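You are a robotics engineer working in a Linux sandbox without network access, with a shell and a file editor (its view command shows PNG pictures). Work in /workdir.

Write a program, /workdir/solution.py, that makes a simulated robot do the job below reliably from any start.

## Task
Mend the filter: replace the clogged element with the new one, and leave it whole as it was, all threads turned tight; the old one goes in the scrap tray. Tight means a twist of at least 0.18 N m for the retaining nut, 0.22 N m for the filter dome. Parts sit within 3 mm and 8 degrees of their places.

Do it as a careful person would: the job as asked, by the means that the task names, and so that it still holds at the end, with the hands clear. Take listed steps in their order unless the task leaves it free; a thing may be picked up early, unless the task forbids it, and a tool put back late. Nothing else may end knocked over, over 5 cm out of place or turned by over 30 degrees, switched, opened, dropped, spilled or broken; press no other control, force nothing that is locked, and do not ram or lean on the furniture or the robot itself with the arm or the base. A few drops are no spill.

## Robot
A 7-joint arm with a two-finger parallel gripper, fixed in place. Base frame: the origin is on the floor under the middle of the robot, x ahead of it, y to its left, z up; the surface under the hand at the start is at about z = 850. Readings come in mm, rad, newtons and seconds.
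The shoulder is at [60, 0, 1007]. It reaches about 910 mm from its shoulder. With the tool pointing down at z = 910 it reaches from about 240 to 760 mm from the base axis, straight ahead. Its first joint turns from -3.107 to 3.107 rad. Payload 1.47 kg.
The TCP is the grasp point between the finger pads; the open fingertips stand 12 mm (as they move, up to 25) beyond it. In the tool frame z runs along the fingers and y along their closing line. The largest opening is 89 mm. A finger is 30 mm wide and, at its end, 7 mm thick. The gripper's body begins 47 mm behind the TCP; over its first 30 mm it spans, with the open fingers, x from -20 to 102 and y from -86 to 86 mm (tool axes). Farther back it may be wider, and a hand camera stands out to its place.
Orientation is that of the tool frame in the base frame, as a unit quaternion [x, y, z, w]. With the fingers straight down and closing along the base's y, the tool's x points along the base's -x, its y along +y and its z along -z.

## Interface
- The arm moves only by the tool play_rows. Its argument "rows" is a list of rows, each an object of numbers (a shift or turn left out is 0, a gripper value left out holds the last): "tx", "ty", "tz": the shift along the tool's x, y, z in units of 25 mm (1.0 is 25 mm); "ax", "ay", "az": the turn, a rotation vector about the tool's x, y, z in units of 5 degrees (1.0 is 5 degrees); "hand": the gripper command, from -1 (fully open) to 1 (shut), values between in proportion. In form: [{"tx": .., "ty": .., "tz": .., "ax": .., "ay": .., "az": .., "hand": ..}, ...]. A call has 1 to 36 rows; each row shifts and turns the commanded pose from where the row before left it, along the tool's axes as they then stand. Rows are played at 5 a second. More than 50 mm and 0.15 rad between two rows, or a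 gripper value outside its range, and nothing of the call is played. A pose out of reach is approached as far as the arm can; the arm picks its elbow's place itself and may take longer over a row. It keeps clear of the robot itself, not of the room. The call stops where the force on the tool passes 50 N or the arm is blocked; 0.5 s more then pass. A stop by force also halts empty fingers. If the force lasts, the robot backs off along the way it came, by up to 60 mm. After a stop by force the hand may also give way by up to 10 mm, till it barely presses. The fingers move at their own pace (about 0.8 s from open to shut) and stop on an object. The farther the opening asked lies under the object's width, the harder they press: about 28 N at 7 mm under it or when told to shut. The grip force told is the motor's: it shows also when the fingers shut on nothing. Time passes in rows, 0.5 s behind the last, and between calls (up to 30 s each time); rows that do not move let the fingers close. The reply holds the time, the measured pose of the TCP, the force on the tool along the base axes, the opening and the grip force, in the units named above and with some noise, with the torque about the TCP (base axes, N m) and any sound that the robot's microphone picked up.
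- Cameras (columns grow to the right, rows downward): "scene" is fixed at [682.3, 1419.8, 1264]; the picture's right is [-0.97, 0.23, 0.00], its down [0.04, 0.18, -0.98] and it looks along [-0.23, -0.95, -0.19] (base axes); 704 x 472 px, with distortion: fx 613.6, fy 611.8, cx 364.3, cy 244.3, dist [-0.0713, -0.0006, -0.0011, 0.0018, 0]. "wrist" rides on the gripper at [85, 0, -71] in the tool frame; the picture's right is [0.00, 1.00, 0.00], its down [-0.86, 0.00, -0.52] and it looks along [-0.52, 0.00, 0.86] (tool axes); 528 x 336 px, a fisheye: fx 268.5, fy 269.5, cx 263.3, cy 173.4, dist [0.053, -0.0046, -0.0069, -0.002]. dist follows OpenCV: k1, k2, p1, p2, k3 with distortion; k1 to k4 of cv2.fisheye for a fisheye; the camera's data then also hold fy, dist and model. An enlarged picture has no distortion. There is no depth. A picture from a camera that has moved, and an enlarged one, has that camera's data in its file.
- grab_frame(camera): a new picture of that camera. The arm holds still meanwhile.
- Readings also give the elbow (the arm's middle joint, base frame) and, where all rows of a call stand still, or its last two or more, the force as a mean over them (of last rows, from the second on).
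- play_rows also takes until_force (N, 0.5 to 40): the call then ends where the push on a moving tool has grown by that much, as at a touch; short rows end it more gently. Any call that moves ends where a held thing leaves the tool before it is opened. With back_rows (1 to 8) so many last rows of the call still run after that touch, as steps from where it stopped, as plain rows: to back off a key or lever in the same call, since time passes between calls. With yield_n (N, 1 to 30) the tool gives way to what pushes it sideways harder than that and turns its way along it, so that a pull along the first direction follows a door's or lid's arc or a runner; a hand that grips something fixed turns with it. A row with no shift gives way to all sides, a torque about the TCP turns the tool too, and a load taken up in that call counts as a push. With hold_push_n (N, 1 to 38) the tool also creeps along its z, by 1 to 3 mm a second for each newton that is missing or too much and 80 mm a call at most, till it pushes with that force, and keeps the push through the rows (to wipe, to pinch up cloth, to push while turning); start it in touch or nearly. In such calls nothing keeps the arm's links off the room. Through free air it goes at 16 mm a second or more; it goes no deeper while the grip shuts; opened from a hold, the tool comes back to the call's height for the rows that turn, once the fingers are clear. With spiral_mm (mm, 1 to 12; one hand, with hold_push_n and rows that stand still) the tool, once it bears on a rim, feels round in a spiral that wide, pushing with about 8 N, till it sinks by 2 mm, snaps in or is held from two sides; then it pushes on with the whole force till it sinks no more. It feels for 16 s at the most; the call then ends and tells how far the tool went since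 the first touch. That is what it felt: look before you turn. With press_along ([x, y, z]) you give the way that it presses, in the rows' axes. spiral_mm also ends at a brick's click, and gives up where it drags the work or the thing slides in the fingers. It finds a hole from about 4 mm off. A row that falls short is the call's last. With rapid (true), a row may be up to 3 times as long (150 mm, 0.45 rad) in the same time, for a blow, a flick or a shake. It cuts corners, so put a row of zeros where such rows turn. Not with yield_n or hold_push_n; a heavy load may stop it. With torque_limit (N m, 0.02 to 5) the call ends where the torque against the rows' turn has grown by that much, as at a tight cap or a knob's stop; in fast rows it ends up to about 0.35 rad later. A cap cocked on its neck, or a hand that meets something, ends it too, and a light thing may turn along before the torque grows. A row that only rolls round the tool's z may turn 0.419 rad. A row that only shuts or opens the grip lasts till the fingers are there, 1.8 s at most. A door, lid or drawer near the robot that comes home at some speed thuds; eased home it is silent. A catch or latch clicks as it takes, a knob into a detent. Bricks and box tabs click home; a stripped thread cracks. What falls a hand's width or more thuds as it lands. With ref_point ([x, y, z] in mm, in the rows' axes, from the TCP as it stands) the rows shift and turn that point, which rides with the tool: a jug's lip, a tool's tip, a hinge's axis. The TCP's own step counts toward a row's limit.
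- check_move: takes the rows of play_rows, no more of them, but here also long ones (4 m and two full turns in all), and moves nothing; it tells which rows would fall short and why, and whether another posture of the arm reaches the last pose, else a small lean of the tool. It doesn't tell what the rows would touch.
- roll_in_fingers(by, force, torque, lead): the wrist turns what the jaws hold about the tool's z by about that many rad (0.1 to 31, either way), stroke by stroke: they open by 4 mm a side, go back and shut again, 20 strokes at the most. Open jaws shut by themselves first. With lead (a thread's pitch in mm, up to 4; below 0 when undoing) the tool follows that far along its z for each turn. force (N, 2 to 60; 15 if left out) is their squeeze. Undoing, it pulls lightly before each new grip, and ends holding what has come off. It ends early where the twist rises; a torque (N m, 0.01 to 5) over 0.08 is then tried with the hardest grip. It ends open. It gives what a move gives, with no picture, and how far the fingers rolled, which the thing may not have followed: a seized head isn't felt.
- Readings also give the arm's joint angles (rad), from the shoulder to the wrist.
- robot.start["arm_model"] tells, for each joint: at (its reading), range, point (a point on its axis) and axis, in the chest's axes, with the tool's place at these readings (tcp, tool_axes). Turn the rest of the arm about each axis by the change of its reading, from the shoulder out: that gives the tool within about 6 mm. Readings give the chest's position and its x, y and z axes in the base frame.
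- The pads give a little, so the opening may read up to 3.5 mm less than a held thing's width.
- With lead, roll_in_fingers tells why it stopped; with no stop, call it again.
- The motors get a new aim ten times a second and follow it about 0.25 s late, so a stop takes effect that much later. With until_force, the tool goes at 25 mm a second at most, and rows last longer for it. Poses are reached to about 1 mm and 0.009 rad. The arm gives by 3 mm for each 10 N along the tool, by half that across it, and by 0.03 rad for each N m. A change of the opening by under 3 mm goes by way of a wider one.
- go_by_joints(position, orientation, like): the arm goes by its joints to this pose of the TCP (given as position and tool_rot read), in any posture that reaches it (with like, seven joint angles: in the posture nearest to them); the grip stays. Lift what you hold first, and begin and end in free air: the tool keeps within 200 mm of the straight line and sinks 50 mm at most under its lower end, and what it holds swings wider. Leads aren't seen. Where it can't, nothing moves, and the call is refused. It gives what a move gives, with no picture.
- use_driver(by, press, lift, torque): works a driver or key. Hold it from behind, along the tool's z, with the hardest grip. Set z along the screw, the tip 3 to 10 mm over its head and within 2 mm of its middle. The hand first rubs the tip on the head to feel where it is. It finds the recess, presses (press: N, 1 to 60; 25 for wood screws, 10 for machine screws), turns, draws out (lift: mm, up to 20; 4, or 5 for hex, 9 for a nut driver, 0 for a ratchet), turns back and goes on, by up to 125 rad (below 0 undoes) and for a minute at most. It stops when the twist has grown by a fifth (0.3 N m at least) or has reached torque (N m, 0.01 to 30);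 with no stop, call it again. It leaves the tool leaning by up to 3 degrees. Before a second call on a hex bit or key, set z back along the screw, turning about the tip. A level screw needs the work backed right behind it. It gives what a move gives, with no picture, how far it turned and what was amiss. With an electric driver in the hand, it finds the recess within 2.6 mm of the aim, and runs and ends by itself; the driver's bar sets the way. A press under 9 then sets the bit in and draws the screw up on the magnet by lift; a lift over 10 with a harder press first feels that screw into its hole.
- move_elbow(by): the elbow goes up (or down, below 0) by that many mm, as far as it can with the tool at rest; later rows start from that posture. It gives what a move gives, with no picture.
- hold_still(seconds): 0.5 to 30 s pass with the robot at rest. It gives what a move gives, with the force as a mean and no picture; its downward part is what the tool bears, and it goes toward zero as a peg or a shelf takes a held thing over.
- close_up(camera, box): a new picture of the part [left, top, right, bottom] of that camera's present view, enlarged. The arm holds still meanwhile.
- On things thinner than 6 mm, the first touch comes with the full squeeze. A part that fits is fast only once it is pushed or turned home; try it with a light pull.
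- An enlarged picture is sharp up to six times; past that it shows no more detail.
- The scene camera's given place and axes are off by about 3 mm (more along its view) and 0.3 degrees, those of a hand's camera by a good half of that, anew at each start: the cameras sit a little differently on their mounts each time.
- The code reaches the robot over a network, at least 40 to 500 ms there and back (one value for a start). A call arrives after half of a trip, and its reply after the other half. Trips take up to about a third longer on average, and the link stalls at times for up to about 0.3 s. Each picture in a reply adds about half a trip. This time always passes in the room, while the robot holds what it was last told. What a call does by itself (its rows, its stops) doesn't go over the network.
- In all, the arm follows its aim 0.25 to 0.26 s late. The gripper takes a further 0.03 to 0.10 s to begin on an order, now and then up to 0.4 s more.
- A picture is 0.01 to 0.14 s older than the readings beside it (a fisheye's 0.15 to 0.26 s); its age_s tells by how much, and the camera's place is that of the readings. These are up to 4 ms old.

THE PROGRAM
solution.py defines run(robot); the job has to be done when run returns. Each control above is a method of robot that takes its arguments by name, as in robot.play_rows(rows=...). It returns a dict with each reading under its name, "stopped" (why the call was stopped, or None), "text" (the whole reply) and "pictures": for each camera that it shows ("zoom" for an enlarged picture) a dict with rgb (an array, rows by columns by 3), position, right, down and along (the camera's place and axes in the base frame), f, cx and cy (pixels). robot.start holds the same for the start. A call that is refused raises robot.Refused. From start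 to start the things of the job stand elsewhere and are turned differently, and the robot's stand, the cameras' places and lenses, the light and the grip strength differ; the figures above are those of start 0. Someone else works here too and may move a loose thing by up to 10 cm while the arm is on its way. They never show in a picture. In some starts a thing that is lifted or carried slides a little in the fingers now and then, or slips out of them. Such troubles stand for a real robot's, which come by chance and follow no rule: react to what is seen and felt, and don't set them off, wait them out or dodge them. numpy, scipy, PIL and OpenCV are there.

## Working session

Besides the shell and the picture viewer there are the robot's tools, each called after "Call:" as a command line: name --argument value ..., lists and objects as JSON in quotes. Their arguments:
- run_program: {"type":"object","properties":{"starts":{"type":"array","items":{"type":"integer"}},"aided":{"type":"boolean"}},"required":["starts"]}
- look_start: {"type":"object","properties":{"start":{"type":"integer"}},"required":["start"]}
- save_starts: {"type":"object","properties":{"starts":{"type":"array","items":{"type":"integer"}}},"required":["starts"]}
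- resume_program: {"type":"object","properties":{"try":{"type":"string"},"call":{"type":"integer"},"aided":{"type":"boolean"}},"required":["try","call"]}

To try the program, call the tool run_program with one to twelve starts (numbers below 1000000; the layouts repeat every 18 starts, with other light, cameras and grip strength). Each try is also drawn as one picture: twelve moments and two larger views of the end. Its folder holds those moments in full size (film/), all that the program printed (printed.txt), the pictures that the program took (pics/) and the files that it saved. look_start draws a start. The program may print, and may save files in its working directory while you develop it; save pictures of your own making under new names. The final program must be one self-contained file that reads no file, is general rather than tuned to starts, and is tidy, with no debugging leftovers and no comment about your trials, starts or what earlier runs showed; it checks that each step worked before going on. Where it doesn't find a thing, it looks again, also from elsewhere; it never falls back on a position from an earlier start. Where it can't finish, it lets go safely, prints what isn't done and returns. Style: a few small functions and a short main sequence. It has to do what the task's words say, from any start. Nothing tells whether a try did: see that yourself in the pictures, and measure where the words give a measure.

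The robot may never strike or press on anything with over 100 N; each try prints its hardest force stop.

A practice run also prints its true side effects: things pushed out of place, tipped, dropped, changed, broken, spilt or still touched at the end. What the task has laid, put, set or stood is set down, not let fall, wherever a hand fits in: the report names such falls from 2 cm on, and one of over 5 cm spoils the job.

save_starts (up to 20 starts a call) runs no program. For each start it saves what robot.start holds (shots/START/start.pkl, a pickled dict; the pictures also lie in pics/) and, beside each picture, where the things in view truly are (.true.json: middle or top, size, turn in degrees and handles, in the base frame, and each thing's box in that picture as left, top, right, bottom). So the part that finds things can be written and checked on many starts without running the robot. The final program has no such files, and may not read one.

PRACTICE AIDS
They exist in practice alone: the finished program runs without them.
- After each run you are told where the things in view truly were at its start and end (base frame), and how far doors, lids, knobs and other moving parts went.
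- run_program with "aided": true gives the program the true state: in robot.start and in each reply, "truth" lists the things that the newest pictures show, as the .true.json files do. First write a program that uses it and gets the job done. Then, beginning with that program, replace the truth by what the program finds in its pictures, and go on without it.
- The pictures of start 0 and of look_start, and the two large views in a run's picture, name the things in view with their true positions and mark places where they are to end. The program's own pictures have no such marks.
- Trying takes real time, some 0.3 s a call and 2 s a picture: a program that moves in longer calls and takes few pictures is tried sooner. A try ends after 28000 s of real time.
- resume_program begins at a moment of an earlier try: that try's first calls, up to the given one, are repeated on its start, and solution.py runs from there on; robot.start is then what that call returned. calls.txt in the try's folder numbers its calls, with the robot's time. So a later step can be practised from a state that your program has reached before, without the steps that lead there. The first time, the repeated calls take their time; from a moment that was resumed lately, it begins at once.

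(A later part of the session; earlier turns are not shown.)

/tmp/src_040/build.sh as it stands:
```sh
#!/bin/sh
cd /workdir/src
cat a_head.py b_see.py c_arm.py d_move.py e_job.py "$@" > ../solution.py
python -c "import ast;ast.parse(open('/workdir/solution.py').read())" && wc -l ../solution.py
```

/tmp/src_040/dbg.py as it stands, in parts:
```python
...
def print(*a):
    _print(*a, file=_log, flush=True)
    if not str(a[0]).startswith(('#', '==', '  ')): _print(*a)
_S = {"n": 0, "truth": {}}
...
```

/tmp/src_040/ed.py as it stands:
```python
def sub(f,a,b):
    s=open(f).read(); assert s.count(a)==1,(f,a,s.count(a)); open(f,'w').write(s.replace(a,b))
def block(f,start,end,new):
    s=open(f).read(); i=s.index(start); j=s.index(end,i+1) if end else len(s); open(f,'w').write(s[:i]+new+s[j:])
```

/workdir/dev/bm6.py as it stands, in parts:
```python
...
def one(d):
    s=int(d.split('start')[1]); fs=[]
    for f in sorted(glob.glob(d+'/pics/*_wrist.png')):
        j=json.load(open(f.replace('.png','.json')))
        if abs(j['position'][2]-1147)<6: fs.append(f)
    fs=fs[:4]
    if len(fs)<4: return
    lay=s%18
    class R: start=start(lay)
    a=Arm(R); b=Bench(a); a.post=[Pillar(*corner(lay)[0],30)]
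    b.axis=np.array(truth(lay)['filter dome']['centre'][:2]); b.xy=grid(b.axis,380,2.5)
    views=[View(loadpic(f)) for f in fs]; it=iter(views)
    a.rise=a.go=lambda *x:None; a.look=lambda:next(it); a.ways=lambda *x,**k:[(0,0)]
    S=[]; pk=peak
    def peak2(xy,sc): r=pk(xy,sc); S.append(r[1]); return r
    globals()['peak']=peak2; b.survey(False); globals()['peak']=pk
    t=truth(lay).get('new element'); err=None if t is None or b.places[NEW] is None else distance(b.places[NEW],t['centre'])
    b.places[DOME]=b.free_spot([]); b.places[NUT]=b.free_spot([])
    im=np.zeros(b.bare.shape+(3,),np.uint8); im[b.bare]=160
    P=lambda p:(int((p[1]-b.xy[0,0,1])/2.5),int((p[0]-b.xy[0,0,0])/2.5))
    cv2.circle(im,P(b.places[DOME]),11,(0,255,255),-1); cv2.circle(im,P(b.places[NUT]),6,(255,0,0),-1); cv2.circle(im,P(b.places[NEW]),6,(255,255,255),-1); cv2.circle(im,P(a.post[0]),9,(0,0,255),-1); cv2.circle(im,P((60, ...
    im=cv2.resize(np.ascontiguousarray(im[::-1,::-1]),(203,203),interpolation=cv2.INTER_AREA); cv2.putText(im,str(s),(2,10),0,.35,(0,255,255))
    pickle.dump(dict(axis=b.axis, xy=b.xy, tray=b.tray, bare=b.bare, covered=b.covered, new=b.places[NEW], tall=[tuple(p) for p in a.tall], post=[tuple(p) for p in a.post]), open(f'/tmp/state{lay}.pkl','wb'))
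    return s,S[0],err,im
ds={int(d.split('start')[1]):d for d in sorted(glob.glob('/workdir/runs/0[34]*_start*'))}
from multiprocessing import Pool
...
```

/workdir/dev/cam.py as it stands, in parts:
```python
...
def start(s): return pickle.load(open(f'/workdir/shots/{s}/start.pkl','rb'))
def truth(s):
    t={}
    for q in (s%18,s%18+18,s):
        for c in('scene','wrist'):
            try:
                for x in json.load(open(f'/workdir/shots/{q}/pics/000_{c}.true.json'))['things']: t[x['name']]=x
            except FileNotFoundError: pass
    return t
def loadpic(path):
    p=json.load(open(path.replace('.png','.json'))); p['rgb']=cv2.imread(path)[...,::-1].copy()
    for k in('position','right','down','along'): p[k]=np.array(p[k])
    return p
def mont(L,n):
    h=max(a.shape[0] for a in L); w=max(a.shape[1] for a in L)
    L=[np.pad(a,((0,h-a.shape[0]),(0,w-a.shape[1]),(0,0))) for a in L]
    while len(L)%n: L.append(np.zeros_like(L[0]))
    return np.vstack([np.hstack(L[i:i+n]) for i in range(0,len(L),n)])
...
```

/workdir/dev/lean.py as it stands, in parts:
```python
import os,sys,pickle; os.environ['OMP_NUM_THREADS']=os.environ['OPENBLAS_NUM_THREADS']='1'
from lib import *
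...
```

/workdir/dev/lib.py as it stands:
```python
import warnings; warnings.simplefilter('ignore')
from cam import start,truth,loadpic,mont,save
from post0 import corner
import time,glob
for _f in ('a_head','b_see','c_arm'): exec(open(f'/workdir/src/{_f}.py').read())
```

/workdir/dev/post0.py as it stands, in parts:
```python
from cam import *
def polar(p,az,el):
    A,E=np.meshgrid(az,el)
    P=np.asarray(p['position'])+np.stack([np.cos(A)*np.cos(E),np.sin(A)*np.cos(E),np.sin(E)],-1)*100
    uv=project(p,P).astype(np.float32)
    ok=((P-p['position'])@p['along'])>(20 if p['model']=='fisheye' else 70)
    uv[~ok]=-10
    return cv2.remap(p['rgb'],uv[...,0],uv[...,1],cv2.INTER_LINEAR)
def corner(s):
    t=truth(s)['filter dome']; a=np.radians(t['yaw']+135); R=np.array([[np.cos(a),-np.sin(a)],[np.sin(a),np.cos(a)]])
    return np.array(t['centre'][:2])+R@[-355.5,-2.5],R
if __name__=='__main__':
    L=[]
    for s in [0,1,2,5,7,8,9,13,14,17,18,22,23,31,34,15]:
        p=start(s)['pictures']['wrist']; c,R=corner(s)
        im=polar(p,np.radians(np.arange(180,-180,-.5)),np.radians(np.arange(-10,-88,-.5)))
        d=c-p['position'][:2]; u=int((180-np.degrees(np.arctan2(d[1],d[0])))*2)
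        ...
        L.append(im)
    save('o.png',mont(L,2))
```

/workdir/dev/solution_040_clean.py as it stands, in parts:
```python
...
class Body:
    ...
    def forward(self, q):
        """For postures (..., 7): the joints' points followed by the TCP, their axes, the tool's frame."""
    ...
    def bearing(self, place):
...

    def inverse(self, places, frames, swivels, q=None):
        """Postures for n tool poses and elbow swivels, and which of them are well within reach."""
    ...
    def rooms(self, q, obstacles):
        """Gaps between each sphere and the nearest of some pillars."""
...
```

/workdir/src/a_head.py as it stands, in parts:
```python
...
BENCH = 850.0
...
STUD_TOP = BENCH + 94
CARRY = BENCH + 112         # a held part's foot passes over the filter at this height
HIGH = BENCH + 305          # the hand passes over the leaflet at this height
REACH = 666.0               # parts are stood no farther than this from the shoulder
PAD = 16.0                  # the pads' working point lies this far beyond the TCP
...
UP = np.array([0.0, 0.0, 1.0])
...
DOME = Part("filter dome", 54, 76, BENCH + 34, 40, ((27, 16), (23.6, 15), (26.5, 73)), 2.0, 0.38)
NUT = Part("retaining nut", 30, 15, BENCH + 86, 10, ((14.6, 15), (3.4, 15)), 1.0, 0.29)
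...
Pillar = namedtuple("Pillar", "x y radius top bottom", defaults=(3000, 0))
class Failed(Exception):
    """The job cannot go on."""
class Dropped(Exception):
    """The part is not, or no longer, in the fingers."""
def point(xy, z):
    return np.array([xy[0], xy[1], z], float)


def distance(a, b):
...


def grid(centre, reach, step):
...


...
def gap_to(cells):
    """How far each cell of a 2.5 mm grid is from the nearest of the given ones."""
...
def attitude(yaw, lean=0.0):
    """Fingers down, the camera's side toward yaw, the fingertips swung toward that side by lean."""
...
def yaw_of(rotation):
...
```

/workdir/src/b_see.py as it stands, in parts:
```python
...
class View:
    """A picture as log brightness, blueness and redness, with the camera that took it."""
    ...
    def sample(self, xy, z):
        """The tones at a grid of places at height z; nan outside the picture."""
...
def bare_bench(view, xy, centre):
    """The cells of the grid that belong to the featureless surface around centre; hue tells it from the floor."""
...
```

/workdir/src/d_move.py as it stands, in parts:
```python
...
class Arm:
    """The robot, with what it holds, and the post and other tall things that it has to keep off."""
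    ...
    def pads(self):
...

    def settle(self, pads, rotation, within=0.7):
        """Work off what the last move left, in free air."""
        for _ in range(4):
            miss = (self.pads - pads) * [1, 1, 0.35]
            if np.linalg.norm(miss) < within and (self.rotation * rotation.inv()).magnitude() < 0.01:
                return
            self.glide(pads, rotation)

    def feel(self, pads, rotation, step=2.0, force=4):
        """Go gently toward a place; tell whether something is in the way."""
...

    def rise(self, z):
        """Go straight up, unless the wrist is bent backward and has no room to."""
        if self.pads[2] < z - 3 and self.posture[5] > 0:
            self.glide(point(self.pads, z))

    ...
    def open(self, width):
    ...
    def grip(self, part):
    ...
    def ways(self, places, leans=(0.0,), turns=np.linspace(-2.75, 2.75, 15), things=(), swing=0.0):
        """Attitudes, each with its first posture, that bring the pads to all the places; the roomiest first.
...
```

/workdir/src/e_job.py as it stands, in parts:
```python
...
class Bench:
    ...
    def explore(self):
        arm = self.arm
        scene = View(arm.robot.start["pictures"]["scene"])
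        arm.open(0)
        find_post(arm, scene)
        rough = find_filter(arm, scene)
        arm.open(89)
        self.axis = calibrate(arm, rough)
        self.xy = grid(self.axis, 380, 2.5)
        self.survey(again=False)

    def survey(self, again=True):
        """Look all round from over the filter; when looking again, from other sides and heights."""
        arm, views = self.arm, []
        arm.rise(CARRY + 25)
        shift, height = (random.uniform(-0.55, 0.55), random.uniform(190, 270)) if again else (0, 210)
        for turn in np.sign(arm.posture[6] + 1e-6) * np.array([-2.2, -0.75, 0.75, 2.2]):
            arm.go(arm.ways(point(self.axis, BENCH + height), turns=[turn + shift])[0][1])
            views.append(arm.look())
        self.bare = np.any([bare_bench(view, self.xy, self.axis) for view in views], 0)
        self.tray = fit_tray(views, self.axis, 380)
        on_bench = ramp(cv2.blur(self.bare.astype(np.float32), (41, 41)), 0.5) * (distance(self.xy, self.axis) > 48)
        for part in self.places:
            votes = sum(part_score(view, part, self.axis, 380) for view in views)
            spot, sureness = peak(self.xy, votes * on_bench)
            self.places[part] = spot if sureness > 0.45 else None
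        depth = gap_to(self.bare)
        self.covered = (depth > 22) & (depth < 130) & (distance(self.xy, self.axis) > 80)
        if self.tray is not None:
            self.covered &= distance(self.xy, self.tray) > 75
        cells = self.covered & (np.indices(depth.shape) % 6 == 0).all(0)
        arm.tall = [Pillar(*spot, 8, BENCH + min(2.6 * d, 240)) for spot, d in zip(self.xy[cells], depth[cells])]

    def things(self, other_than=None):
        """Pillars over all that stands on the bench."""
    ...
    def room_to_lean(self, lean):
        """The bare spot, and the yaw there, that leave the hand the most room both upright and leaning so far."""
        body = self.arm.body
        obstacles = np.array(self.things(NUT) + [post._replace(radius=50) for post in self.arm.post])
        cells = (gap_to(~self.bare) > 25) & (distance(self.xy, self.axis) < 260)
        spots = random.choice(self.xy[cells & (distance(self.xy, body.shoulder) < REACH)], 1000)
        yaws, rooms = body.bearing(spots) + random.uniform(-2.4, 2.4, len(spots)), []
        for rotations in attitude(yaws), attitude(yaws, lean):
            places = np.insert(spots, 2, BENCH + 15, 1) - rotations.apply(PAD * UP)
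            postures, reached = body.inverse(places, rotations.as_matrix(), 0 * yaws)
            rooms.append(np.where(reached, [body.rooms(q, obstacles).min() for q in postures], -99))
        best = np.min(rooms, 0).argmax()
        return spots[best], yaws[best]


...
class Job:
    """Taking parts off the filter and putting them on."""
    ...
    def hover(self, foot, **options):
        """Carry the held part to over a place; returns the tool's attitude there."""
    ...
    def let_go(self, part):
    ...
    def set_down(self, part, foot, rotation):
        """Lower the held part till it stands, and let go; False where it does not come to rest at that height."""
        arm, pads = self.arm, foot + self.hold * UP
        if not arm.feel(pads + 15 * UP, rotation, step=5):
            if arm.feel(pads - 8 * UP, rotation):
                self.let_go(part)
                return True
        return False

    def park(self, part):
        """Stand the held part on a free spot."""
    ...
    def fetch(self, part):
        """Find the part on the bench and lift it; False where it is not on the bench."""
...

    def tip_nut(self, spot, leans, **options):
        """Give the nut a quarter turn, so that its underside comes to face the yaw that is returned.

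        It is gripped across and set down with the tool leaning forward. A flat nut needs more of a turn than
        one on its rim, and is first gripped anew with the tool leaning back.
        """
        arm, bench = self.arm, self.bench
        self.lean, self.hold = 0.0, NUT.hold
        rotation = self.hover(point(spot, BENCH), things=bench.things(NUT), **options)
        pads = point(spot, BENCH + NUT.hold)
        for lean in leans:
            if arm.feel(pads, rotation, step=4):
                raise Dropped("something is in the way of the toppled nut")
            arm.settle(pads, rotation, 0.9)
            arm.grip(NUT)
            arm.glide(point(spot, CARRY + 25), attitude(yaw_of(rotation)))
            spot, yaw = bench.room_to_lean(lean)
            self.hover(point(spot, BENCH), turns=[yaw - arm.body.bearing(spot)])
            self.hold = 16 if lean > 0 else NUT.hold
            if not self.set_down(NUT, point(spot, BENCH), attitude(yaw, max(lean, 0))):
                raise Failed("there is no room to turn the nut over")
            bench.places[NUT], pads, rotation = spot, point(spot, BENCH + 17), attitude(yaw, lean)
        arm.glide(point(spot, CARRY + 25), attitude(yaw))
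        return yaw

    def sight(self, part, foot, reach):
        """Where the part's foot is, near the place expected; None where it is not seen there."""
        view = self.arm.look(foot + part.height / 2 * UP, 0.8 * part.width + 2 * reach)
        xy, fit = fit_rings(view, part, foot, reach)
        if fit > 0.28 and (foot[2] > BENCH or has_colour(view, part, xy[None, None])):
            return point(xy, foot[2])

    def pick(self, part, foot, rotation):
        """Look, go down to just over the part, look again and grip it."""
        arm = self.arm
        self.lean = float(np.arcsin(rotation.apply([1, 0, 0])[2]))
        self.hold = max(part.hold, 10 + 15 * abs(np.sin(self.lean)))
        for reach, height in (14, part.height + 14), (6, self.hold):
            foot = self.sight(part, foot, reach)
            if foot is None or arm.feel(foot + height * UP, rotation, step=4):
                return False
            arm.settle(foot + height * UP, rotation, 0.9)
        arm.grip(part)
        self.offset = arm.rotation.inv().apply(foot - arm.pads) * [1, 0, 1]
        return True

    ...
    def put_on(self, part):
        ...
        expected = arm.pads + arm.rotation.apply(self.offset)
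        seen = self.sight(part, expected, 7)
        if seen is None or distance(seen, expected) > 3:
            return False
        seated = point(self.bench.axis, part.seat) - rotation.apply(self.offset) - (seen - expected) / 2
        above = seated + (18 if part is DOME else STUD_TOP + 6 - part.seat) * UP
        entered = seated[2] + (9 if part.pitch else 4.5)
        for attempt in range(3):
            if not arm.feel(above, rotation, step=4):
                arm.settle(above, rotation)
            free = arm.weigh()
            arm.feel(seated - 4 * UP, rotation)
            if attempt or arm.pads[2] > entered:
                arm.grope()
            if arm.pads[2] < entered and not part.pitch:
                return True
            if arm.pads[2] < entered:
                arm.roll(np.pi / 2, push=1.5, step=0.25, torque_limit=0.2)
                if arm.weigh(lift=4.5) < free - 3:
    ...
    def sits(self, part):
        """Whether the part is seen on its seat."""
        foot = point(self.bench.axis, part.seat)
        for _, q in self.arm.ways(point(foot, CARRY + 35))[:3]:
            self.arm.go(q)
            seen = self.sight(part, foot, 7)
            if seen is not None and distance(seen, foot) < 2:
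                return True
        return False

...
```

```bash
cd /workdir/runs; echo == 5; awk '/== fetch filter dome/{f=1} f' 047_start5/log.txt | grep -v "^==" | cut -c1-170 | awk 'NR<45 || /free_spot|is_free|set_down/' ; echo == 2; tail -n 14 047_start2/log.txt | cut -c1-250; echo == 120; grep -B12 "harness:" 047_start120/log.txt | cut -c1-200; grep -h leant 047_*/log.txt | sed 's/.*\(sw .*\)/\1/' | cut -c1-120
```

```text
== 5
#356 play1  t827.0 [424.4, 325.3, 1013.0] y87 l[1 1] F[0.17, -0.08, -0.16] T0.03 o77.7 g0.1 j7 -0.78 sw -0.02 room 159 
#357 go_b0  t831.1 [418.7, 443.7, 1021.1] y141 l[-3 -1] F[-0.5, 1.1, -0.6] T-0.01 o77.7 g0.1 j7 -1.57 sw -0.02 room 121 
#358 close_up
  -> fit_rings filter dome foot [419.14 443.34 850.  ] d [-0.2 -0.2] fit 0.59
  colour [ 4.75  0.02 -0.03] [[ True]]
#359 play18 {'until_force': 4} t836.1 [419.2, 443.8, 956.6] y141 l[-3 -1] F[-0.7, -0.6, -0.6] T0.02 o77.7 g0.1 j7 -1.56 sw -0.02 room 122 
#360 close_up
  -> fit_rings filter dome foot [418.94 443.14 850.  ] d [ 0.  -0.4] fit 0.57
  colour [ 4.73  0.03 -0.04] [[ True]]
#361 play14 {'until_force': 4} t840.2 [418.8, 442.3, 905.6] y141 l[1 2] F[0.1, 0.4, -0.2] T-0.01 o77.7 g0.1 j7 -1.55 sw -0.02 room 123 
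#362 play1  t842.0 [418.8, 442.4, 905.9] y141 l[3 3] F[-0.06, -0.03, 0.07] T0.0 o52.9 g27.7 j7 -1.55 sw -0.02 room 123 
  -> pick filter dome True
  -> fetch filter dome True
#363 play9  t844.6 [417.7, 442.9, 1017.9] y141 l[3 3] F[-0.9, 0.4, 0.3] T-0.03 o52.9 g28.0 j7 -1.55 sw -0.03 room 123 
      TRUTH filter dome [417.0, 443.0, 993.0] tilt 0
#364 go_b0  t846.3 [424.5, 325.5, 1018.1] y168 l[4 4] F[0.5, -0.9, -0.4] T0.01 o52.9 g27.8 j7 -2.20 sw -0.00 room 156 
      TRUTH filter dome [424.0, 326.0, 987.0] tilt 0
#365 close_up
  -> fit_rings filter dome foot [424.61 325.73 962.2 ] d [-6.8  3. ] fit 0.30
  -> put_on filter dome False
  -> free_spot [519.14 418.34]
#366 go_b0  t851.0 [519.1, 418.6, 1018.3] y-160 l[-4 -1] F[0.2, 0.0, 0.9] T0.02 o52.9 g27.9 j7 -2.73 sw -0.04 room 150 
      TRUTH filter dome [518.0, 418.0, 980.0] tilt 0
#367 grab_frame
  -> is_free True
#368 play21 {'until_force': 4} t856.4 [519.3, 418.9, 926.4] y-160 l[-2  0] F[-0.3, 0.0, 0.0] T0.01 o52.9 g28.0 j7 -2.73 sw -0.05 room 153 stopped in row 21: the force on 
      TRUTH filter dome [519.0, 419.0, 888.0] tilt 0
#369 play3 {'until_force': 4} t857.7 [519.2, 419.0, 926.5] y-160 l[-4 -1] F[0.3, -0.5, 1.1] T-0.01 o52.9 g28.2 j7 -2.73 sw -0.05 room 153 stopped in row 3: the force on t
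  -> set_down filter dome False
  -> free_spot [319.14 490.84]
#370 play8  t860.1 [518.4, 418.1, 1017.7] y-160 l[-4 -1] F[0.6, 0.2, 0.0] T-0.04 o52.9 g27.7 j7 -2.72 sw -0.06 room 153 
      TRUTH filter dome [517.0, 418.0, 980.0] tilt 0
#371 go_b0  t862.6 [418.6, 454.6, 1018.2] y-152 l[-44   3] F[0.1, -0.6, 0.1] T-0.01 o52.9 g28.2 j7 -2.62 sw -0.24 room 160 
      TRUTH filter dome [416.0, 454.0, 980.0] tilt 3
#372 go_b0  t864.0 [319.0, 491.1, 1018.1] y-140 l[-2 -1] F[0.0, -0.1, -1.2] T-0.03 o52.9 g28.1 j7 -2.54 sw -0.35 room 119 
      TRUTH filter dome [318.0, 491.0, 980.0] tilt 0
#373 grab_frame
  -> is_free True
#374 play21 {'until_force': 4} t869.3 [319.4, 491.3, 926.2] y-140 l[-2 -1] F[-0.5, 0.8, -0.5] T-0.01 o52.9 g28.1 j7 -2.50 sw -0.36 room 130 stopped in row 21: the force o
      TRUTH filter dome [319.0, 490.0, 888.0] tilt 0
#375 play3 {'until_force': 4} t870.5 [319.5, 491.6, 926.3] y-140 l[-2 -1] F[0.0, 0.1, 0.8] T0.04 o52.9 g28.2 j7 -2.50 sw -0.36 room 130 stopped in row 2: the force on the
  -> set_down filter dome False
  -> free_spot [401.64 568.34]
#376 play8  t872.9 [318.7, 490.9, 1017.8] y-140 l[-2 -1] F[0.0, -1.3, -0.8] T0.0 o52.9 g27.8 j7 -2.54 sw -0.35 room 119 
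  -> is_free True
  -> set_down filter dome False
  -> free_spot [244.14 420.84]
  -> is_free True
  -> set_down filter dome False
== 2
#191 go_b0  t395.0 [379.7, 259.6, 987.5] y58 l[-4  3] F[-0.7, -0.6, 0.2] T-0.01 o30.7 g28.3 j7 -0.04 sw -0.40 room 77 
      TRUTH retaining nut [380.0, 260.0, 969.0] tilt 0
== set_down retaining nut
#192 play21 {'until_force': 4} t399.9 [380.9, 260.0, 892.1] y58 l[4 0] F[0.2, -0.5, -0.8] T-0.01 o30.7 g27.7 j7 -0.10 sw -0.24 room 77 
      TRUTH retaining nut [381.0, 260.0, 874.0] tilt 0
#193 play14 {'until_force': 4} t402.8 [381.0, 260.2, 875.7] y58 l[4 0] F[0.2, 0.5, -0.3] T-0.01 o30.7 g27.6 j7 -0.14 sw -0.19 room 77 stopped in row 11: the force on the tool changed by as much as was asked; the commanded pose now lies on the r
#194 play5 {'until_force': 4} t403.9 [380.6, 259.8, 875.8] y57 l[-5  2] F[0.2, 0.6, 0.2] T0.02 o30.7 g27.6 j7 -0.14 sw -0.19 room 78 stopped in row 2: the force on the tool changed by as much as was asked; the commanded pose now lies on the ro
#195 play1  t405.0 [380.6, 259.9, 875.8] y57 l[-4  0] F[-0.24, 0.08, -0.08] T-0.01 o45.8 g0.1 j7 -0.14 sw -0.19 room 78 
#196 play4  t406.4 [380.6, 260.1, 896.0] y57 l[-5  2] F[0.1, -0.1, 0.2] T0.02 o45.8 g0.0 j7 -0.09 sw -0.25 room 77 
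#197 play9  t408.9 [379.3, 260.6, 1002.3] y57 l[-4  0] F[-0.1, -0.2, -0.2] T-0.01 o45.8 g0.0 j7 -0.01 sw -0.43 room 76 
  -> set_down retaining nut True
#198 play32 {'until_force': 4} t415.9 [385.5, 252.5, 904.3] y58 l[-215 -336] F[-0.2, 0.0, 0.9] T-0.01 o45.8 g0.1 j7 -0.52 sw 0.39 room 11 the forearm leant on something, up to 56 N; stopped in row 28: the arm was blocked (forearm on something outside
Stopped: stopped in row 28: the arm was blocked (forearm on something outside); the commanded pose is now the measured one. Not done: screw the nut on; screw the dome on.
#199 play13  t419.2 [385.4, 252.1, 1074.3] y58 l[-215 -337] F[-0.7, 0.5, -0.2] T0.0 o45.8 g0.0 j7 -0.49 sw 0.34 room 28 
== 120
#221 go_b0  t402.8 [486.8, 286.8, 1010.8] y17 l[-179  -93] F[0.3, 0.1, 0.5] T-0.01 o53.3 g0.1 j7 0.39 sw -0.19 room 128 
#222 go_b0  t404.1 [443.9, 283.1, 1008.2] y26 l[-260 -115] F[0.5, -0.1, -0.1] T0.01 o53.3 g0.0 j7 0.37 sw -0.37 room 151 
#223 go_b0  t405.6 [400.4, 279.3, 1005.6] y36 l[-206  -74] F[0.1, -1.0, -0.7] T0.03 o53.3 g0.1 j7 0.37 sw -0.55 room 151 
#224 go_b0  t406.9 [357.1, 275.0, 1003.1] y43 l[ 1 -2] F[-0.3, 0.8, 0.2] T0.02 o53.3 g0.0 j7 0.49 sw -0.71 room 99 
#225 close_up
  -> blue_patch 0.57461166
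  -> fit_rings retaining nut foot [358.5  276.13 850.  ] d [-1.2 -0.8] fit 0.91
  -> is_upside_down False
== tip_nut [357.3  275.33] [-0.5, 0.85] {} truth [([358.0, 275.0, 857.0], 0)]
#226 go_b0  t411.2 [357.4, 275.7, 987.9] y110 l[ 0 -3] F[0.2, -0.5, -0.4] T0.0 o53.3 g0.1 j7 -0.67 sw -0.72 room 94 
#227 play29 {'until_force': 4} t417.6 [357.9, 276.3, 882.7] y110 l[-1  6] F[1.1, 0.0, -0.1] T0.0 o53.3 g0.1 j7 -0.63 sw -0.65 room 95 stopped in row 29: the force on the tool changed by as much as was
#228 play3 {'until_force': 4} t418.6 [358.2, 276.5, 882.6] y110 l[-1  6] F[1.9, -0.6, -0.4] T0.01 o53.3 g0.0 j7 -0.63 sw -0.65 room 97 stopped in row 2: the force on the tool changed by as much as was
harness: something is in the way of the toppled nut
sw 0.39 room 11 the forearm leant on something, up to 56 N; stopped in row 28: the arm was blocked (forearm on something
```

```bash
cd /workdir/dev; cat > bm7.py <<'EOF'
import os,sys; os.environ['OMP_NUM_THREADS']=os.environ['OPENBLAS_NUM_THREADS']='1'
from lib import *
import json
def one(d):
    s=int(d.split('start')[1]); fs=[]
    for f in sorted(glob.glob(d+'/pics/*_wrist.png')):
        j=json.load(open(f.replace('.png','.json')))
        if abs(j['position'][2]-1147)<6: fs.append(f)
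    fs=fs[:4]
    if len(fs)<4: return
    axis=np.array(truth(s%18)['filter dome']['centre'][:2])
    xy=grid(axis,380,2.5); views=[View(loadpic(f)) for f in fs]
    B=[bare_bench(v,xy,axis) for v in views]; bare=np.any(B,0); depth=gap_to(bare)
    cov=(depth>22)&(depth<130)&(distance(xy,axis)>80)
    L=[v.sample(xy,BENCH)[...,0] for v in views]
    br=np.any([l>np.median(l[b])+float(sys.argv[1]) for l,b in zip(L,B)],0)&cov
    im=np.zeros(bare.shape+(3,),np.uint8); im[bare]=160; im[cov]=(120,0,0); im[cov&(gap_to(br)<25)]=(0,0,160); im[br]=(0,0,255)
    im=cv2.resize(np.ascontiguousarray(im[::-1,::-1]),(122,122),interpolation=cv2.INTER_AREA); cv2.putText(im,str(s),(2,10),0,.35,(0,255,255))
    return im
ds={int(d.split('start')[1]):d for d in sorted(glob.glob('/workdir/runs/0[34]*_start*'))}
from multiprocessing import Pool
with Pool(2) as p: R=[x for x in p.map(one,list(ds.values()),1) if x is not None]
cv2.imwrite('o.png',mont(R,10))
EOF
python bm7.py 0.1
```

```text
(no output)
```

View /workdir/dev/o.png

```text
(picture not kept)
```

```bash
cd /workdir/dev; grep -n "free_spot \[\|survey {" ../runs/047_start120/log.txt | head; cat > w120.py <<'EOF'
import os,sys,pickle
from lib import *
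for _f in ('d_move','e_job'): exec(open(f'/workdir/src/{_f}.py').read())
np.set_printoptions(precision=1,suppress=True,linewidth=200)
s=12
class R: start=start(s)
job=Job(Arm(R)); a,b=job.arm,job.bench; st=pickle.load(open(f'/tmp/state{s}.pkl','rb'))
for k in 'axis xy tray bare covered'.split(): setattr(b,k,st[k])
a.tall=[Pillar(*p) for p in st['tall']]; a.post=[Pillar(*p) for p in st['post']]
b.places={DOME:np.array([428,325.])}
spot=np.array([357.3,275.3]); turns=np.linspace(-2.75,2.75,15); Rr=attitude(a.body.bearing(spot)+turns)
for sw in (0,-.7):
    q,ok=a.body.inverse(point(spot,860)-Rr.apply(PAD*UP),Rr.as_matrix(),0*turns+sw)
    print('yaw ',np.degrees(turns+a.body.bearing(spot)).round()); print('low ',a.body.rooms(q,[p for p in b.things() if p not in a.tall]).min(1)); print('tall',a.body.rooms(q,a.tall).min(1)); print('post',a.body.rooms(q,a.post).min(1))
EOF
python w120.py
```

```text
65:  -> survey {'new element': array([545.  , 395.13])}
106:  -> free_spot [427.5  325.13]
194:  -> free_spot [357.5  275.13]
263:  -> survey {'new element': array([585.  , 362.63]), 'filter dome': array([430.  , 325.13]), 'retaining nut': array([357.5 , 275.13])}
335:  -> survey {'filter dome': array([430.  , 327.63]), 'retaining nut': array([357.5 , 275.13])}
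yaw  [-115.  -92.  -70.  -47.  -25.   -2.   20.   43.   65.   88.  110.  133.  155.  178.  200.]
low  [18.6  7.8 -4.6 -6.8  3.6  6.9 -7.  -7.  -0.5  7.8 -4.6 -6.7  3.7 16.9 14.7]
tall [ 9.2 23.9 47.5 43.6 46.3 48.2 48.2 45.6 48.  48.2 48.  43.6 46.3 28.5 11.5]
post [57.4 57.4 57.4 57.4 57.4 57.3 57.3 57.3 57.3 57.3 57.4 57.4 50.1 40.3 53.3]
yaw  [-115.  -92.  -70.  -47.  -25.   -2.   20.   43.   65.   88.  110.  133.  155.  178.  200.]
low  [ 9.4  7.8 -4.6 -6.8  3.6  6.9 -7.  -7.  -0.5  7.8 -4.6 -6.7  3.7 16.9 14.7]
tall [21.6 23.9 41.8 41.8 41.8 41.8 41.8 41.8 41.8 41.8 41.8 41.8 41.8 28.5 11.5]
post [86.2 86.2 91.3 94.  81.4 77.2 82.8 96.2 90.1 86.2 91.3 76.7 50.1 40.3 53.3]
```

```bash
cd /workdir/dev; sed -n 1,12p ../runs/047_start120/log.txt | grep -i "find_post"; grep -n "find_post\|TRUTH filter dome" ../runs/047_start120/log.txt | head -12; sed -n '255,266p;296,312p' ../runs/047_start120/log.txt | cut -c1-170; cat >> w120.py <<'EOF'
a.reply=dict(a.reply)
R0=attitude(np.radians([43.])); q0,_=a.body.inverse(point(spot,987)[None]-R0.apply(PAD*UP),R0.as_matrix(),np.array([-.7])); a.reply['joint angles']=q0[0]
print([round(np.degrees(yaw_of(r))) for r,q in a.ways([point(spot,972),point(spot,860)],things=b.things())])
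EOF
python w120.py | tail -1
```

```text
  -> find_post [[ 169.3  275.9   30.  3000.     0. ]]
3:      TRUTH filter dome [530.0, 290.0, 922.0] tilt 0
6:  -> find_post [[ 169.3  275.9   30.  3000.     0. ]]
103:      TRUTH filter dome [530.0, 290.0, 999.0] tilt 0
108:      TRUTH filter dome [428.0, 325.0, 1000.0] tilt 0
113:      TRUTH filter dome [427.0, 325.0, 901.0] tilt 0
487:      TRUTH filter dome [431.0, 331.0, 998.0] tilt 0
489:      TRUTH filter dome [530.0, 291.0, 999.0] tilt 0
493:      TRUTH filter dome [530.0, 290.0, 940.0] tilt 0
#187 grab_frame
#188 go_b0  t342.4 [529.9, 289.9, 1059.9] y53 l[ 1 -2] F[0.0, -0.6, 0.2] T0.03 o55.7 g0.2 j7 -0.37 sw 0.00 room 101 
#189 grab_frame
#190 go_b0  t345.1 [530.0, 289.9, 1060.3] y-33 l[ 1 -2] F[-0.5, -1.1, -0.1] T0.0 o55.7 g0.1 j7 1.12 sw 0.01 room 99 
#191 grab_frame
#192 go_b0  t347.8 [529.8, 290.3, 1060.0] y-116 l[ 1 -2] F[0.2, 0.4, 0.4] T-0.01 o55.7 g0.0 j7 2.57 sw 0.00 room 100 
#193 grab_frame
  -> fit_tray [452.   182.13]
  -> survey {'new element': array([585.  , 362.63]), 'filter dome': array([430.  , 325.13]), 'retaining nut': array([357.5 , 275.13])}
#194 play1  t358.2 [529.7, 290.3, 1060.1] y-116 l[ 1 -2] F[-0.03, -0.09, 0.37] T0.0 o55.7 g0.1 j7 2.57 sw 0.00 room 100 
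#195 go_b0  t362.7 [585.0, 362.9, 998.9] y12 l[ 0 -4] F[-0.1, -0.1, -0.3] T-0.03 o55.7 g0.0 j7 0.54 sw -0.33 room 121 
== pick new element
      TRUTH new element [531.0, 290.0, 916.0] tilt 0
#214 play4 {'until_force': 4} t393.9 [530.8, 290.0, 931.8] y9 l[-2  0] F[-0.1, -0.3, 1.3] T0.02 o31.6 g27.4 j7 0.39 sw -0.01 room 103 stopped in row 2: the force on the t
  -> put_on new element True
#215 play1  t395.1 [531.7, 291.3, 931.6] y9 l[-2  0] F[-0.07, -0.1, 0.17] T0.01 o47.4 g0.0 j7 0.39 sw -0.01 room 103 
#216 play6  t396.9 [531.6, 289.8, 968.5] y9 l[-2  0] F[-0.6, -0.2, 0.0] T0.01 o47.4 g0.0 j7 0.39 sw -0.01 room 104 
#217 play4  t398.3 [531.6, 289.5, 1002.3] y9 l[-2  0] F[0.0, 0.5, -1.1] T-0.02 o47.4 g0.1 j7 0.39 sw -0.01 room 103 
== sits new element
#218 go_b0  t399.2 [529.8, 290.3, 1013.2] y9 l[-2  0] F[-0.3, 0.3, 0.8] T-0.02 o47.4 g0.1 j7 0.39 sw -0.01 room 102 
#219 close_up
  -> fit_rings new element foot [530.   290.13 896.  ] d [ 0.8 -0.4] fit 0.71
  -> sits new element True
#220 play1  t400.4 [529.9, 290.1, 1013.1] y9 l[-2  0] F[-0.18, 0.02, -0.09] T-0.02 o53.3 g0.1 j7 0.39 sw -0.01 room 102 
#221 go_b0  t402.8 [486.8, 286.8, 1010.8] y17 l[-179  -93] F[0.3, 0.1, 0.5] T-0.01 o53.3 g0.1 j7 0.39 sw -0.19 room 128 
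#222 go_b0  t404.1 [443.9, 283.1, 1008.2] y26 l[-260 -115] F[0.5, -0.1, -0.1] T0.01 o53.3 g0.0 j7 0.37 sw -0.37 room 151 
#223 go_b0  t405.6 [400.4, 279.3, 1005.6] y36 l[-206  -74] F[0.1, -1.0, -0.7] T0.03 o53.3 g0.1 j7 0.37 sw -0.55 room 151 
#224 go_b0  t406.9 [357.1, 275.0, 1003.1] y43 l[ 1 -2] F[-0.3, 0.8, 0.2] T0.02 o53.3 g0.0 j7 0.49 sw -0.71 room 99 
#225 close_up
[88, -92, -2, 178, 43, -47, 133]
```

```bash
cd /workdir/runs; grep -c "" */log.txt 2>/dev/null | wc -l; grep -l "put_on .* False\|set_down .* False" 0[23]*/log.txt 04[0-7]*/log.txt 2>/dev/null | while read f; do echo "$f $(grep -h "put_on .* False\|set_down .* False" $f | sed 's/  -> //; s/ False//' | tr '\n' '|' | cut -c1-150)"; done; grep -B14 "slipped" 047_start6/log.txt | cut -c1-170 | tail -n 12
```

```text
129
020_start2/log.txt put_on retaining nut|
020_start5/log.txt put_on retaining nut|
020_start7/log.txt put_on new element|put_on retaining nut|put_on filter dome|
028_start1/log.txt put_on retaining nut|put_on retaining nut|put_on retaining nut|put_on retaining nut|put_on retaining nut|put_on retaining nut|put_on retaining nut|
028_start10/log.txt put_on retaining nut|put_on retaining nut|put_on retaining nut|put_on retaining nut|put_on retaining nut|put_on retaining nut|put_on retaining nut|
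028_start11/log.txt put_on retaining nut|put_on retaining nut|put_on retaining nut|put_on retaining nut|put_on retaining nut|put_on retaining nut|put_on retaining nut|
028_start12/log.txt put_on new element|put_on retaining nut|put_on retaining nut|put_on retaining nut|put_on retaining nut|put_on retaining nut|put_on retaining nut|put_o
028_start13/log.txt put_on retaining nut|put_on retaining nut|put_on retaining nut|put_on retaining nut|put_on retaining nut|put_on retaining nut|put_on retaining nut|
028_start16/log.txt put_on retaining nut|put_on retaining nut|put_on retaining nut|put_on retaining nut|put_on retaining nut|put_on retaining nut|put_on retaining nut|
028_start3/log.txt put_on retaining nut|put_on filter dome|put_on filter dome|put_on filter dome|put_on filter dome|put_on filter dome|put_on filter dome|put_on filter d
028_start4/log.txt put_on retaining nut|put_on retaining nut|put_on retaining nut|put_on retaining nut|put_on retaining nut|put_on retaining nut|put_on retaining nut|
028_start6/log.txt put_on retaining nut|put_on retaining nut|put_on retaining nut|put_on retaining nut|put_on retaining nut|put_on retaining nut|put_on filter dome|put_o
031_start11/log.txt put_on retaining nut|put_on retaining nut|
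032_start11/log.txt put_on retaining nut|put_on retaining nut|
032_start12/log.txt put_on retaining nut|
032_start3/log.txt put_on filter dome|put_on filter dome|
043_start120/log.txt set_down retaining nut|
043_start4/log.txt set_down retaining nut|
045_start4/log.txt set_down retaining nut|
047_start5/log.txt put_on filter dome|set_down filter dome|set_down filter dome|set_down filter dome|set_down filter dome|
  -> is_upside_down False
== tip_nut [338.9  481.81] [-0.5, 0.85] {} truth [([340.0, 481.0, 857.0], 0)]
#198 go_b0  t375.7 [339.1, 482.0, 987.9] y82 l[ 1 -4] F[-0.1, 0.1, 0.3] T-0.02 o54.5 g0.1 j7 -0.01 sw -0.65 room 104 
#199 play29 {'until_force': 4} t382.1 [338.7, 481.5, 875.4] y82 l[-2  9] F[-0.9, -0.3, 1.0] T0.01 o54.5 g0.1 j7 0.07 sw -0.66 room 114 
#200 play1  t383.3 [338.7, 481.5, 875.6] y82 l[-2  9] F[-0.32, 0.15, 0.1] T-0.03 o30.6 g27.8 j7 0.07 sw -0.66 room 114 
#201 play10  t385.9 [338.3, 483.1, 1004.1] y82 l[ 1 -4] F[0.2, 0.3, -0.2] T-0.01 o30.6 g27.5 j7 -0.02 sw -0.64 room 101 
      TRUTH retaining nut [338.0, 483.0, 986.0] tilt 1
== room_to_lean
  -> room_to_lean (array([361.8 , 536.21]), np.float64(-0.1547580973612308))
#202 go_b0  t393.7 [362.0, 536.3, 988.0] y-9 l[-4  2] F[0.2, -0.2, 0.0] T0.01 o0.1 g22.4 j7 1.53 sw -0.67 room 111 heard: thud; stopped: the held thing left the tool; the
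      TRUTH retaining nut [347.0, 525.0, 857.0] tilt 180
harness: the retaining nut slipped out
```

```bash
cd /workdir/src; cat > /tmp/e.py <<'EOF'
from ed import *
import re
sub('a_head.py', '''CARRY = BENCH + 112         # a held part's foot passes over the filter at this height
''', '''CARRY = BENCH + 125         # a held part's foot passes over the filter at this height, with room to slide
CLEAR = BENCH + 137         # the empty hand passes over the filter at this height
''')
sub('a_head.py', 'REACH = 666.0 ', 'REACH = 660.0 ')
block('e_job.py', '''    def tip_nut(self, spot, leans, **options):''', '    def sight(self, part, foot, reach):', '''    def tip_nut(self, spot, leans, **options):
        """Give the nut a quarter turn, so that its underside comes to face the yaw that is returned.

        It is gripped across and set down with the tool leaning forward. A flat nut needs more of a turn than
        one on its rim, and is first gripped anew with the tool leaning back.
        """
        arm, bench = self.arm, self.bench
        self.lean, self.hold = 0.0, NUT.hold
        rotation = self.hover(point(spot, BENCH), things=bench.things(NUT), **options)
        for lean in leans:
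            if not arm.approach(point(spot, BENCH + self.hold), rotation):
                raise Dropped("something is in the way of the toppled nut")
            arm.grip(NUT)
            self.swing(spot, yaw_of(rotation), 0.0)
            spot, yaw = bench.room_to_lean(lean)
            self.swing(spot, yaw, 0.0)
            if not self.set_down(NUT, point(spot, BENCH), self.swing(spot, yaw, max(lean, 0.0))):
                raise Failed("there is no room to turn the nut over")
            bench.places[NUT] = spot
            rotation = self.swing(spot, yaw, min(lean, 0.0))
        return yaw

    def swing(self, spot, yaw, lean):
        """Hover over a spot with the tool at this yaw and lean."""
        self.lean, self.hold = lean, NUT.hold + 15 * abs(np.sin(lean))
        return self.hover(point(spot, BENCH), turns=[yaw - self.arm.body.bearing(spot)])

''')
sub('e_job.py', '''        for rotations in attitude(yaws), attitude(yaws, lean):
            places = np.insert(spots, 2, BENCH + 15, 1) - rotations.apply(PAD * UP)
            postures, reached = body.inverse(places, rotations.as_matrix(), 0 * yaws)
''', '''        for tilt, height in (0, BENCH + 15), (lean, BENCH + 15), (lean, CARRY + 25):
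            rotations = attitude(yaws, tilt)
            places = np.insert(spots, 2, height, 1) - rotations.apply(PAD * UP)
            postures, reached = body.inverse(places, rotations.as_matrix(), 0 * yaws)
            reached &= postures[:, 5] > 0.15
'''.replace('CARRY + 25', 'CLEAR + 15'))
sub('e_job.py', '''        arm, pads = self.arm, foot + self.hold * UP
        if not arm.feel(pads + 15 * UP, rotation, step=5):
            if arm.feel(pads - 8 * UP, rotation):
                self.let_go(part)
                return True
        return False
''', '''        arm = self.arm
        if arm.feel(foot + (self.hold + 15) * UP, rotation, step=5):
            self.hold = min(arm.pads[2] - foot[2], part.height + 10)        # it may have slid: expect that next time
        elif arm.feel(foot + (part.hold - 8) * UP, rotation):
            self.let_go(part)
            return True
        return False
''')
sub('e_job.py', 'random.uniform(190, 270)', 'random.uniform(175, 215)')
sub('e_job.py', '''            if foot is None or arm.feel(foot + height * UP, rotation, step=4):
                return False
            arm.settle(foot + height * UP, rotation, 0.9)
''', '''            if foot is None or not arm.approach(foot + height * UP, rotation):
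                return False
''')
sub('e_job.py', '''        if arm.feel(pads, rotation, step=4):
            raise Failed(f"something is in the way of the {part.name}")
        arm.settle(pads, rotation)
''', '''        if not arm.approach(pads, rotation, 0.7):
            raise Failed(f"something is in the way of the {part.name}")
''')
sub('e_job.py', '''            if not arm.feel(above, rotation, step=4):
                arm.settle(above, rotation)
''', '''            arm.approach(above, rotation, 0.7)
''')
sub('d_move.py', '''    def rise(self, z):''', '''    def approach(self, pads, rotation, within=0.9):
        """Go gently and exactly to a place; tell whether it was reached."""
        if self.feel(pads, rotation, step=4):
            return False
        self.settle(pads, rotation, within)
        return True

    def rise(self, z):''')
sub('d_move.py', 'def settle(self, pads, rotation, within=0.7):', 'def settle(self, pads, rotation, within):')
s=open('e_job.py').read(); s=s.replace('CARRY + 25','CLEAR').replace('CARRY + 35','CLEAR + 10'); open('e_job.py','w').write(s)
EOF
PYTHONPATH=. python /tmp/e.py; grep -n "CARRY\|settle(" e_job.py d_move.py; cat > x_stress.py <<'EOF'
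def _off(job, part):
    t = [t for t in job.arm.reply.get("truth", []) if t["name"] == part.name]
    return t and (round(float(job.arm.pads[2] - (t[0]["centre"][2] - part.height / 2) - part.hold)), t[0]["tilt"])
_sd = Job.set_down
_slides = []
def _sd2(self, part, foot, rotation):
    o = _off(self, part)
    if o and (abs(o[0]) > 4 or 4 < o[1] < 20): print("slid", part.name, o, "call", _S["n"])
    return _sd(self, part, foot, rotation)
Job.set_down = _sd2
_install = Job.install
def _inst(self, part):
    for _ in range(3):
        try:
            if self.fetch(part):
                self.hover(point(self.bench.axis, BENCH)); self.park(part)
        except Dropped as e:
            print("harness:", e, "call", _S["n"]); self.arm.open(part.width + 24); self.bench.places[part] = None
    _install(self, part)
Job.install = _inst
EOF
./build.sh dbg.py x_stress.py; awk 'length>120{print FILENAME": "FNR}' [a-e]_*.py
```

```text
e_job.py:170:        self.arm.rise(CARRY + self.hold)
e_job.py:171:        rotation, q = self.arm.ways([point(foot, CARRY + self.hold), foot + self.hold * UP], [self.lean], **options)[0]
e_job.py:234:            places = [point(foot, CARRY + part.hold + 3), foot + part.hold * UP]
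e_job.py:331:        arm.settle(point(self.bench.axis, part.seat + part.hold + raised), upright, 0.9)
e_job.py:355:        if self.arm.feel(point(self.arm.pads, CARRY + self.hold), self.arm.rotation, step=4, force=12):
e_job.py:459:            if arm.held and arm.pads[2] > CARRY:
d_move.py:69:    def settle(self, pads, rotation, within):
d_move.py:91:        self.settle(pads, rotation, within)
1151 ../solution.py
```

Call:
run_program --starts '[5,6,216,5103,9,2]' --aided true

```text
start 5: the program ran to its end; ended at 1057 s after 486 calls; force stops 0; side effects: none; picture: runs/048_start5/film.png
truly, at the start (base frame, mm): new element middle [244.0, 415.0, 870.0], turned 132.0 degrees; retaining nut middle [424.0, 325.0, 943.0], turned -135.0 degrees; filter dome middle [424.0, 325.0, 922.0], turned -135.0 degrees; clogged element middle [424.0, 325.0, 916.0], turned -135.0 degrees; vac scrap top [327.0, 350.0, 854.0], turned 135.0 degrees; leaflet middle [574.0, 227.0, 983.0], turned -134.0 degrees
truly, at the end (base frame, mm): new element middle [424.0, 326.0, 916.0], turned -162.0 degrees; retaining nut middle [424.0, 325.0, 943.0], turned -46.0 degrees; filter dome middle [424.0, 325.0, 922.0], turned 132.0 degrees; clogged element middle [328.0, 353.0, 874.0], turned -124.0 degrees; vac scrap top [327.0, 350.0, 854.0], turned 135.0 degrees; leaflet middle [574.0, 227.0, 983.0], turned -134.0 degrees; scrap tray middle [327.0, 350.0, 864.0], turned 135.0 degrees
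The filter is mended.

start 6: the program ran to its end; ended at 999 s after 506 calls; force stops 0; side effects: none; picture: runs/048_start6/film.png
truly, at the start (base frame, mm): new element middle [425.0, 534.0, 870.0], turned 106.0 degrees; retaining nut middle [495.0, 396.0, 943.0], turned -135.0 degrees; filter dome middle [495.0, 396.0, 922.0], turned -135.0 degrees; clogged element middle [495.0, 396.0, 916.0], turned -135.0 degrees; vac scrap top [414.0, 286.0, 854.0], turned -135.0 degrees; scrap tray middle [414.0, 286.0, 864.0], turned -135.0 degrees; leaflet middle [608.0, 182.0, 983.0], turned -138.0 degrees
truly, at the end (base frame, mm): new element middle [495.0, 396.0, 916.0], turned 30.0 degrees; retaining nut middle [495.0, 396.0, 943.0], turned -56.0 degrees; filter dome middle [495.0, 396.0, 922.0], turned 77.0 degrees; clogged element middle [414.0, 289.0, 874.0], turned -138.0 degrees; vac scrap top [414.0, 286.0, 854.0], turned -135.0 degrees; scrap tray middle [414.0, 286.0, 864.0], turned -135.0 degrees; leaflet middle [608.0, 182.0, 983.0], turned -138.0 degrees
slid filter dome (9, 0) call 453
The filter is mended.

start 216: the program ran to its end; ended at 486 s after 230 calls; force stops 0; side effects: none; picture: runs/048_start216/film.png
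truly, at the start (base frame, mm): new element middle [459.0, 417.0, 870.0], turned 35.0 degrees; retaining nut middle [495.0, 325.0, 943.0], turned -135.0 degrees; filter dome middle [495.0, 325.0, 922.0], turned -135.0 degrees; clogged element middle [495.0, 325.0, 916.0], turned -135.0 degrees; vac scrap top [414.0, 216.0, 854.0], turned -135.0 degrees; scrap tray middle [414.0, 216.0, 864.0], turned -135.0 degrees; leaflet middle [622.0, 150.0, 983.0], turned -143.0 degrees
truly, at the end (base frame, mm): new element middle [522.0, 417.0, 866.0], turned 95.0 degrees; retaining nut middle [590.0, 391.0, 857.0], turned -25.0 degrees; filter dome middle [348.0, 339.0, 888.0], turned 14.0 degrees; clogged element middle [415.0, 215.0, 874.0], turned -141.0 degrees; vac scrap top [414.0, 216.0, 854.0], turned -135.0 degrees; leaflet middle [622.0, 150.0, 983.0], turned -143.0 degrees; scrap tray middle [414.0, 216.0, 864.0], turned -135.0 degrees
harness: the new element slipped out call 176
Stopped: the new element cannot be picked up. Not done: fit the new element; screw the nut on; screw the dome on.

start 5103: the program ran to its end; ended at 1099 s after 465 calls; force stops 0; side effects: none; picture: runs/048_start5103/film.png
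truly, at the start (base frame, mm): new element middle [383.0, 485.0, 870.0], turned 68.0 degrees; retaining nut middle [424.0, 325.0, 943.0], turned -135.0 degrees; filter dome middle [424.0, 325.0, 922.0], turned -135.0 degrees; clogged element middle [424.0, 325.0, 916.0], turned -135.0 degrees; vac scrap top [302.0, 409.0, 854.0], turned 147.0 degrees; scrap tray middle [302.0, 409.0, 864.0], turned 147.0 degrees; leaflet middle [524.0, 161.0, 983.0], turned -155.0 degrees
truly, at the end (base frame, mm): new element middle [424.0, 326.0, 916.0], turned 64.0 degrees; retaining nut middle [424.0, 325.0, 943.0], turned -77.0 degrees; filter dome middle [424.0, 325.0, 922.0], turned 70.0 degrees; clogged element middle [302.0, 411.0, 874.0], turned -122.0 degrees; vac scrap top [302.0, 410.0, 854.0], turned 147.0 degrees; leaflet middle [524.0, 161.0, 983.0], turned -155.0 degrees; scrap tray middle [302.0, 410.0, 864.0], turned 147.0 degrees
harness: the new element slipped out call 190
slid filter dome (7, 0) call 373
The filter is mended.

start 9: the program ran to its end; ended at 544 s after 246 calls; force stops 0; side effects: none; picture: runs/048_start9/film.png
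truly, at the start (base frame, mm): new element middle [383.0, 485.0, 870.0], turned 68.0 degrees; retaining nut middle [424.0, 325.0, 943.0], turned -135.0 degrees; filter dome middle [424.0, 325.0, 922.0], turned -135.0 degrees; clogged element middle [424.0, 325.0, 916.0], turned -135.0 degrees; vac scrap top [302.0, 409.0, 854.0], turned 147.0 degrees; scrap tray middle [302.0, 409.0, 864.0], turned 147.0 degrees
truly, at the end (base frame, mm): new element middle [486.0, 469.0, 866.0], turned 155.0 degrees; retaining nut middle [302.0, 260.0, 857.0], turned -12.0 degrees; filter dome middle [521.0, 400.0, 888.0], turned 52.0 degrees; clogged element middle [302.0, 412.0, 874.0], turned -118.0 degrees; vac scrap top [302.0, 409.0, 854.0], turned 147.0 degrees; scrap tray middle [302.0, 409.0, 864.0], turned 147.0 degrees; leaflet middle [524.0, 160.0, 983.0], turned -155.0 degrees
harness: the new element slipped out call 191
Stopped: the new element cannot be picked up. Not done: fit the new element; screw the nut on; screw the dome on.

start 2: the program ran to its end; ended at 986 s after 487 calls; force stops 0; side effects: none; picture: runs/048_start2/film.png
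truly, at the start (base frame, mm): new element middle [629.0, 427.0, 870.0], turned 125.0 degrees; retaining nut middle [566.0, 325.0, 943.0], turned -135.0 degrees; filter dome middle [566.0, 325.0, 922.0], turned -135.0 degrees; clogged element middle [566.0, 325.0, 916.0], turned -135.0 degrees; vac scrap top [484.0, 216.0, 854.0], turned -135.0 degrees; scrap tray middle [484.0, 216.0, 864.0], turned -135.0 degrees
truly, at the end (base frame, mm): new element middle [566.0, 325.0, 916.0], turned -153.0 degrees; retaining nut middle [566.0, 325.0, 943.0], turned -54.0 degrees; filter dome middle [566.0, 325.0, 922.0], turned 101.0 degrees; clogged element middle [486.0, 217.0, 874.0], turned -118.0 degrees; vac scrap top [484.0, 216.0, 854.0], turned -135.0 degrees; scrap tray middle [484.0, 216.0, 864.0], turned -135.0 degrees; leaflet middle [723.0, 155.0, 983.0], turned -119.0 degrees
The filter is mended.
```

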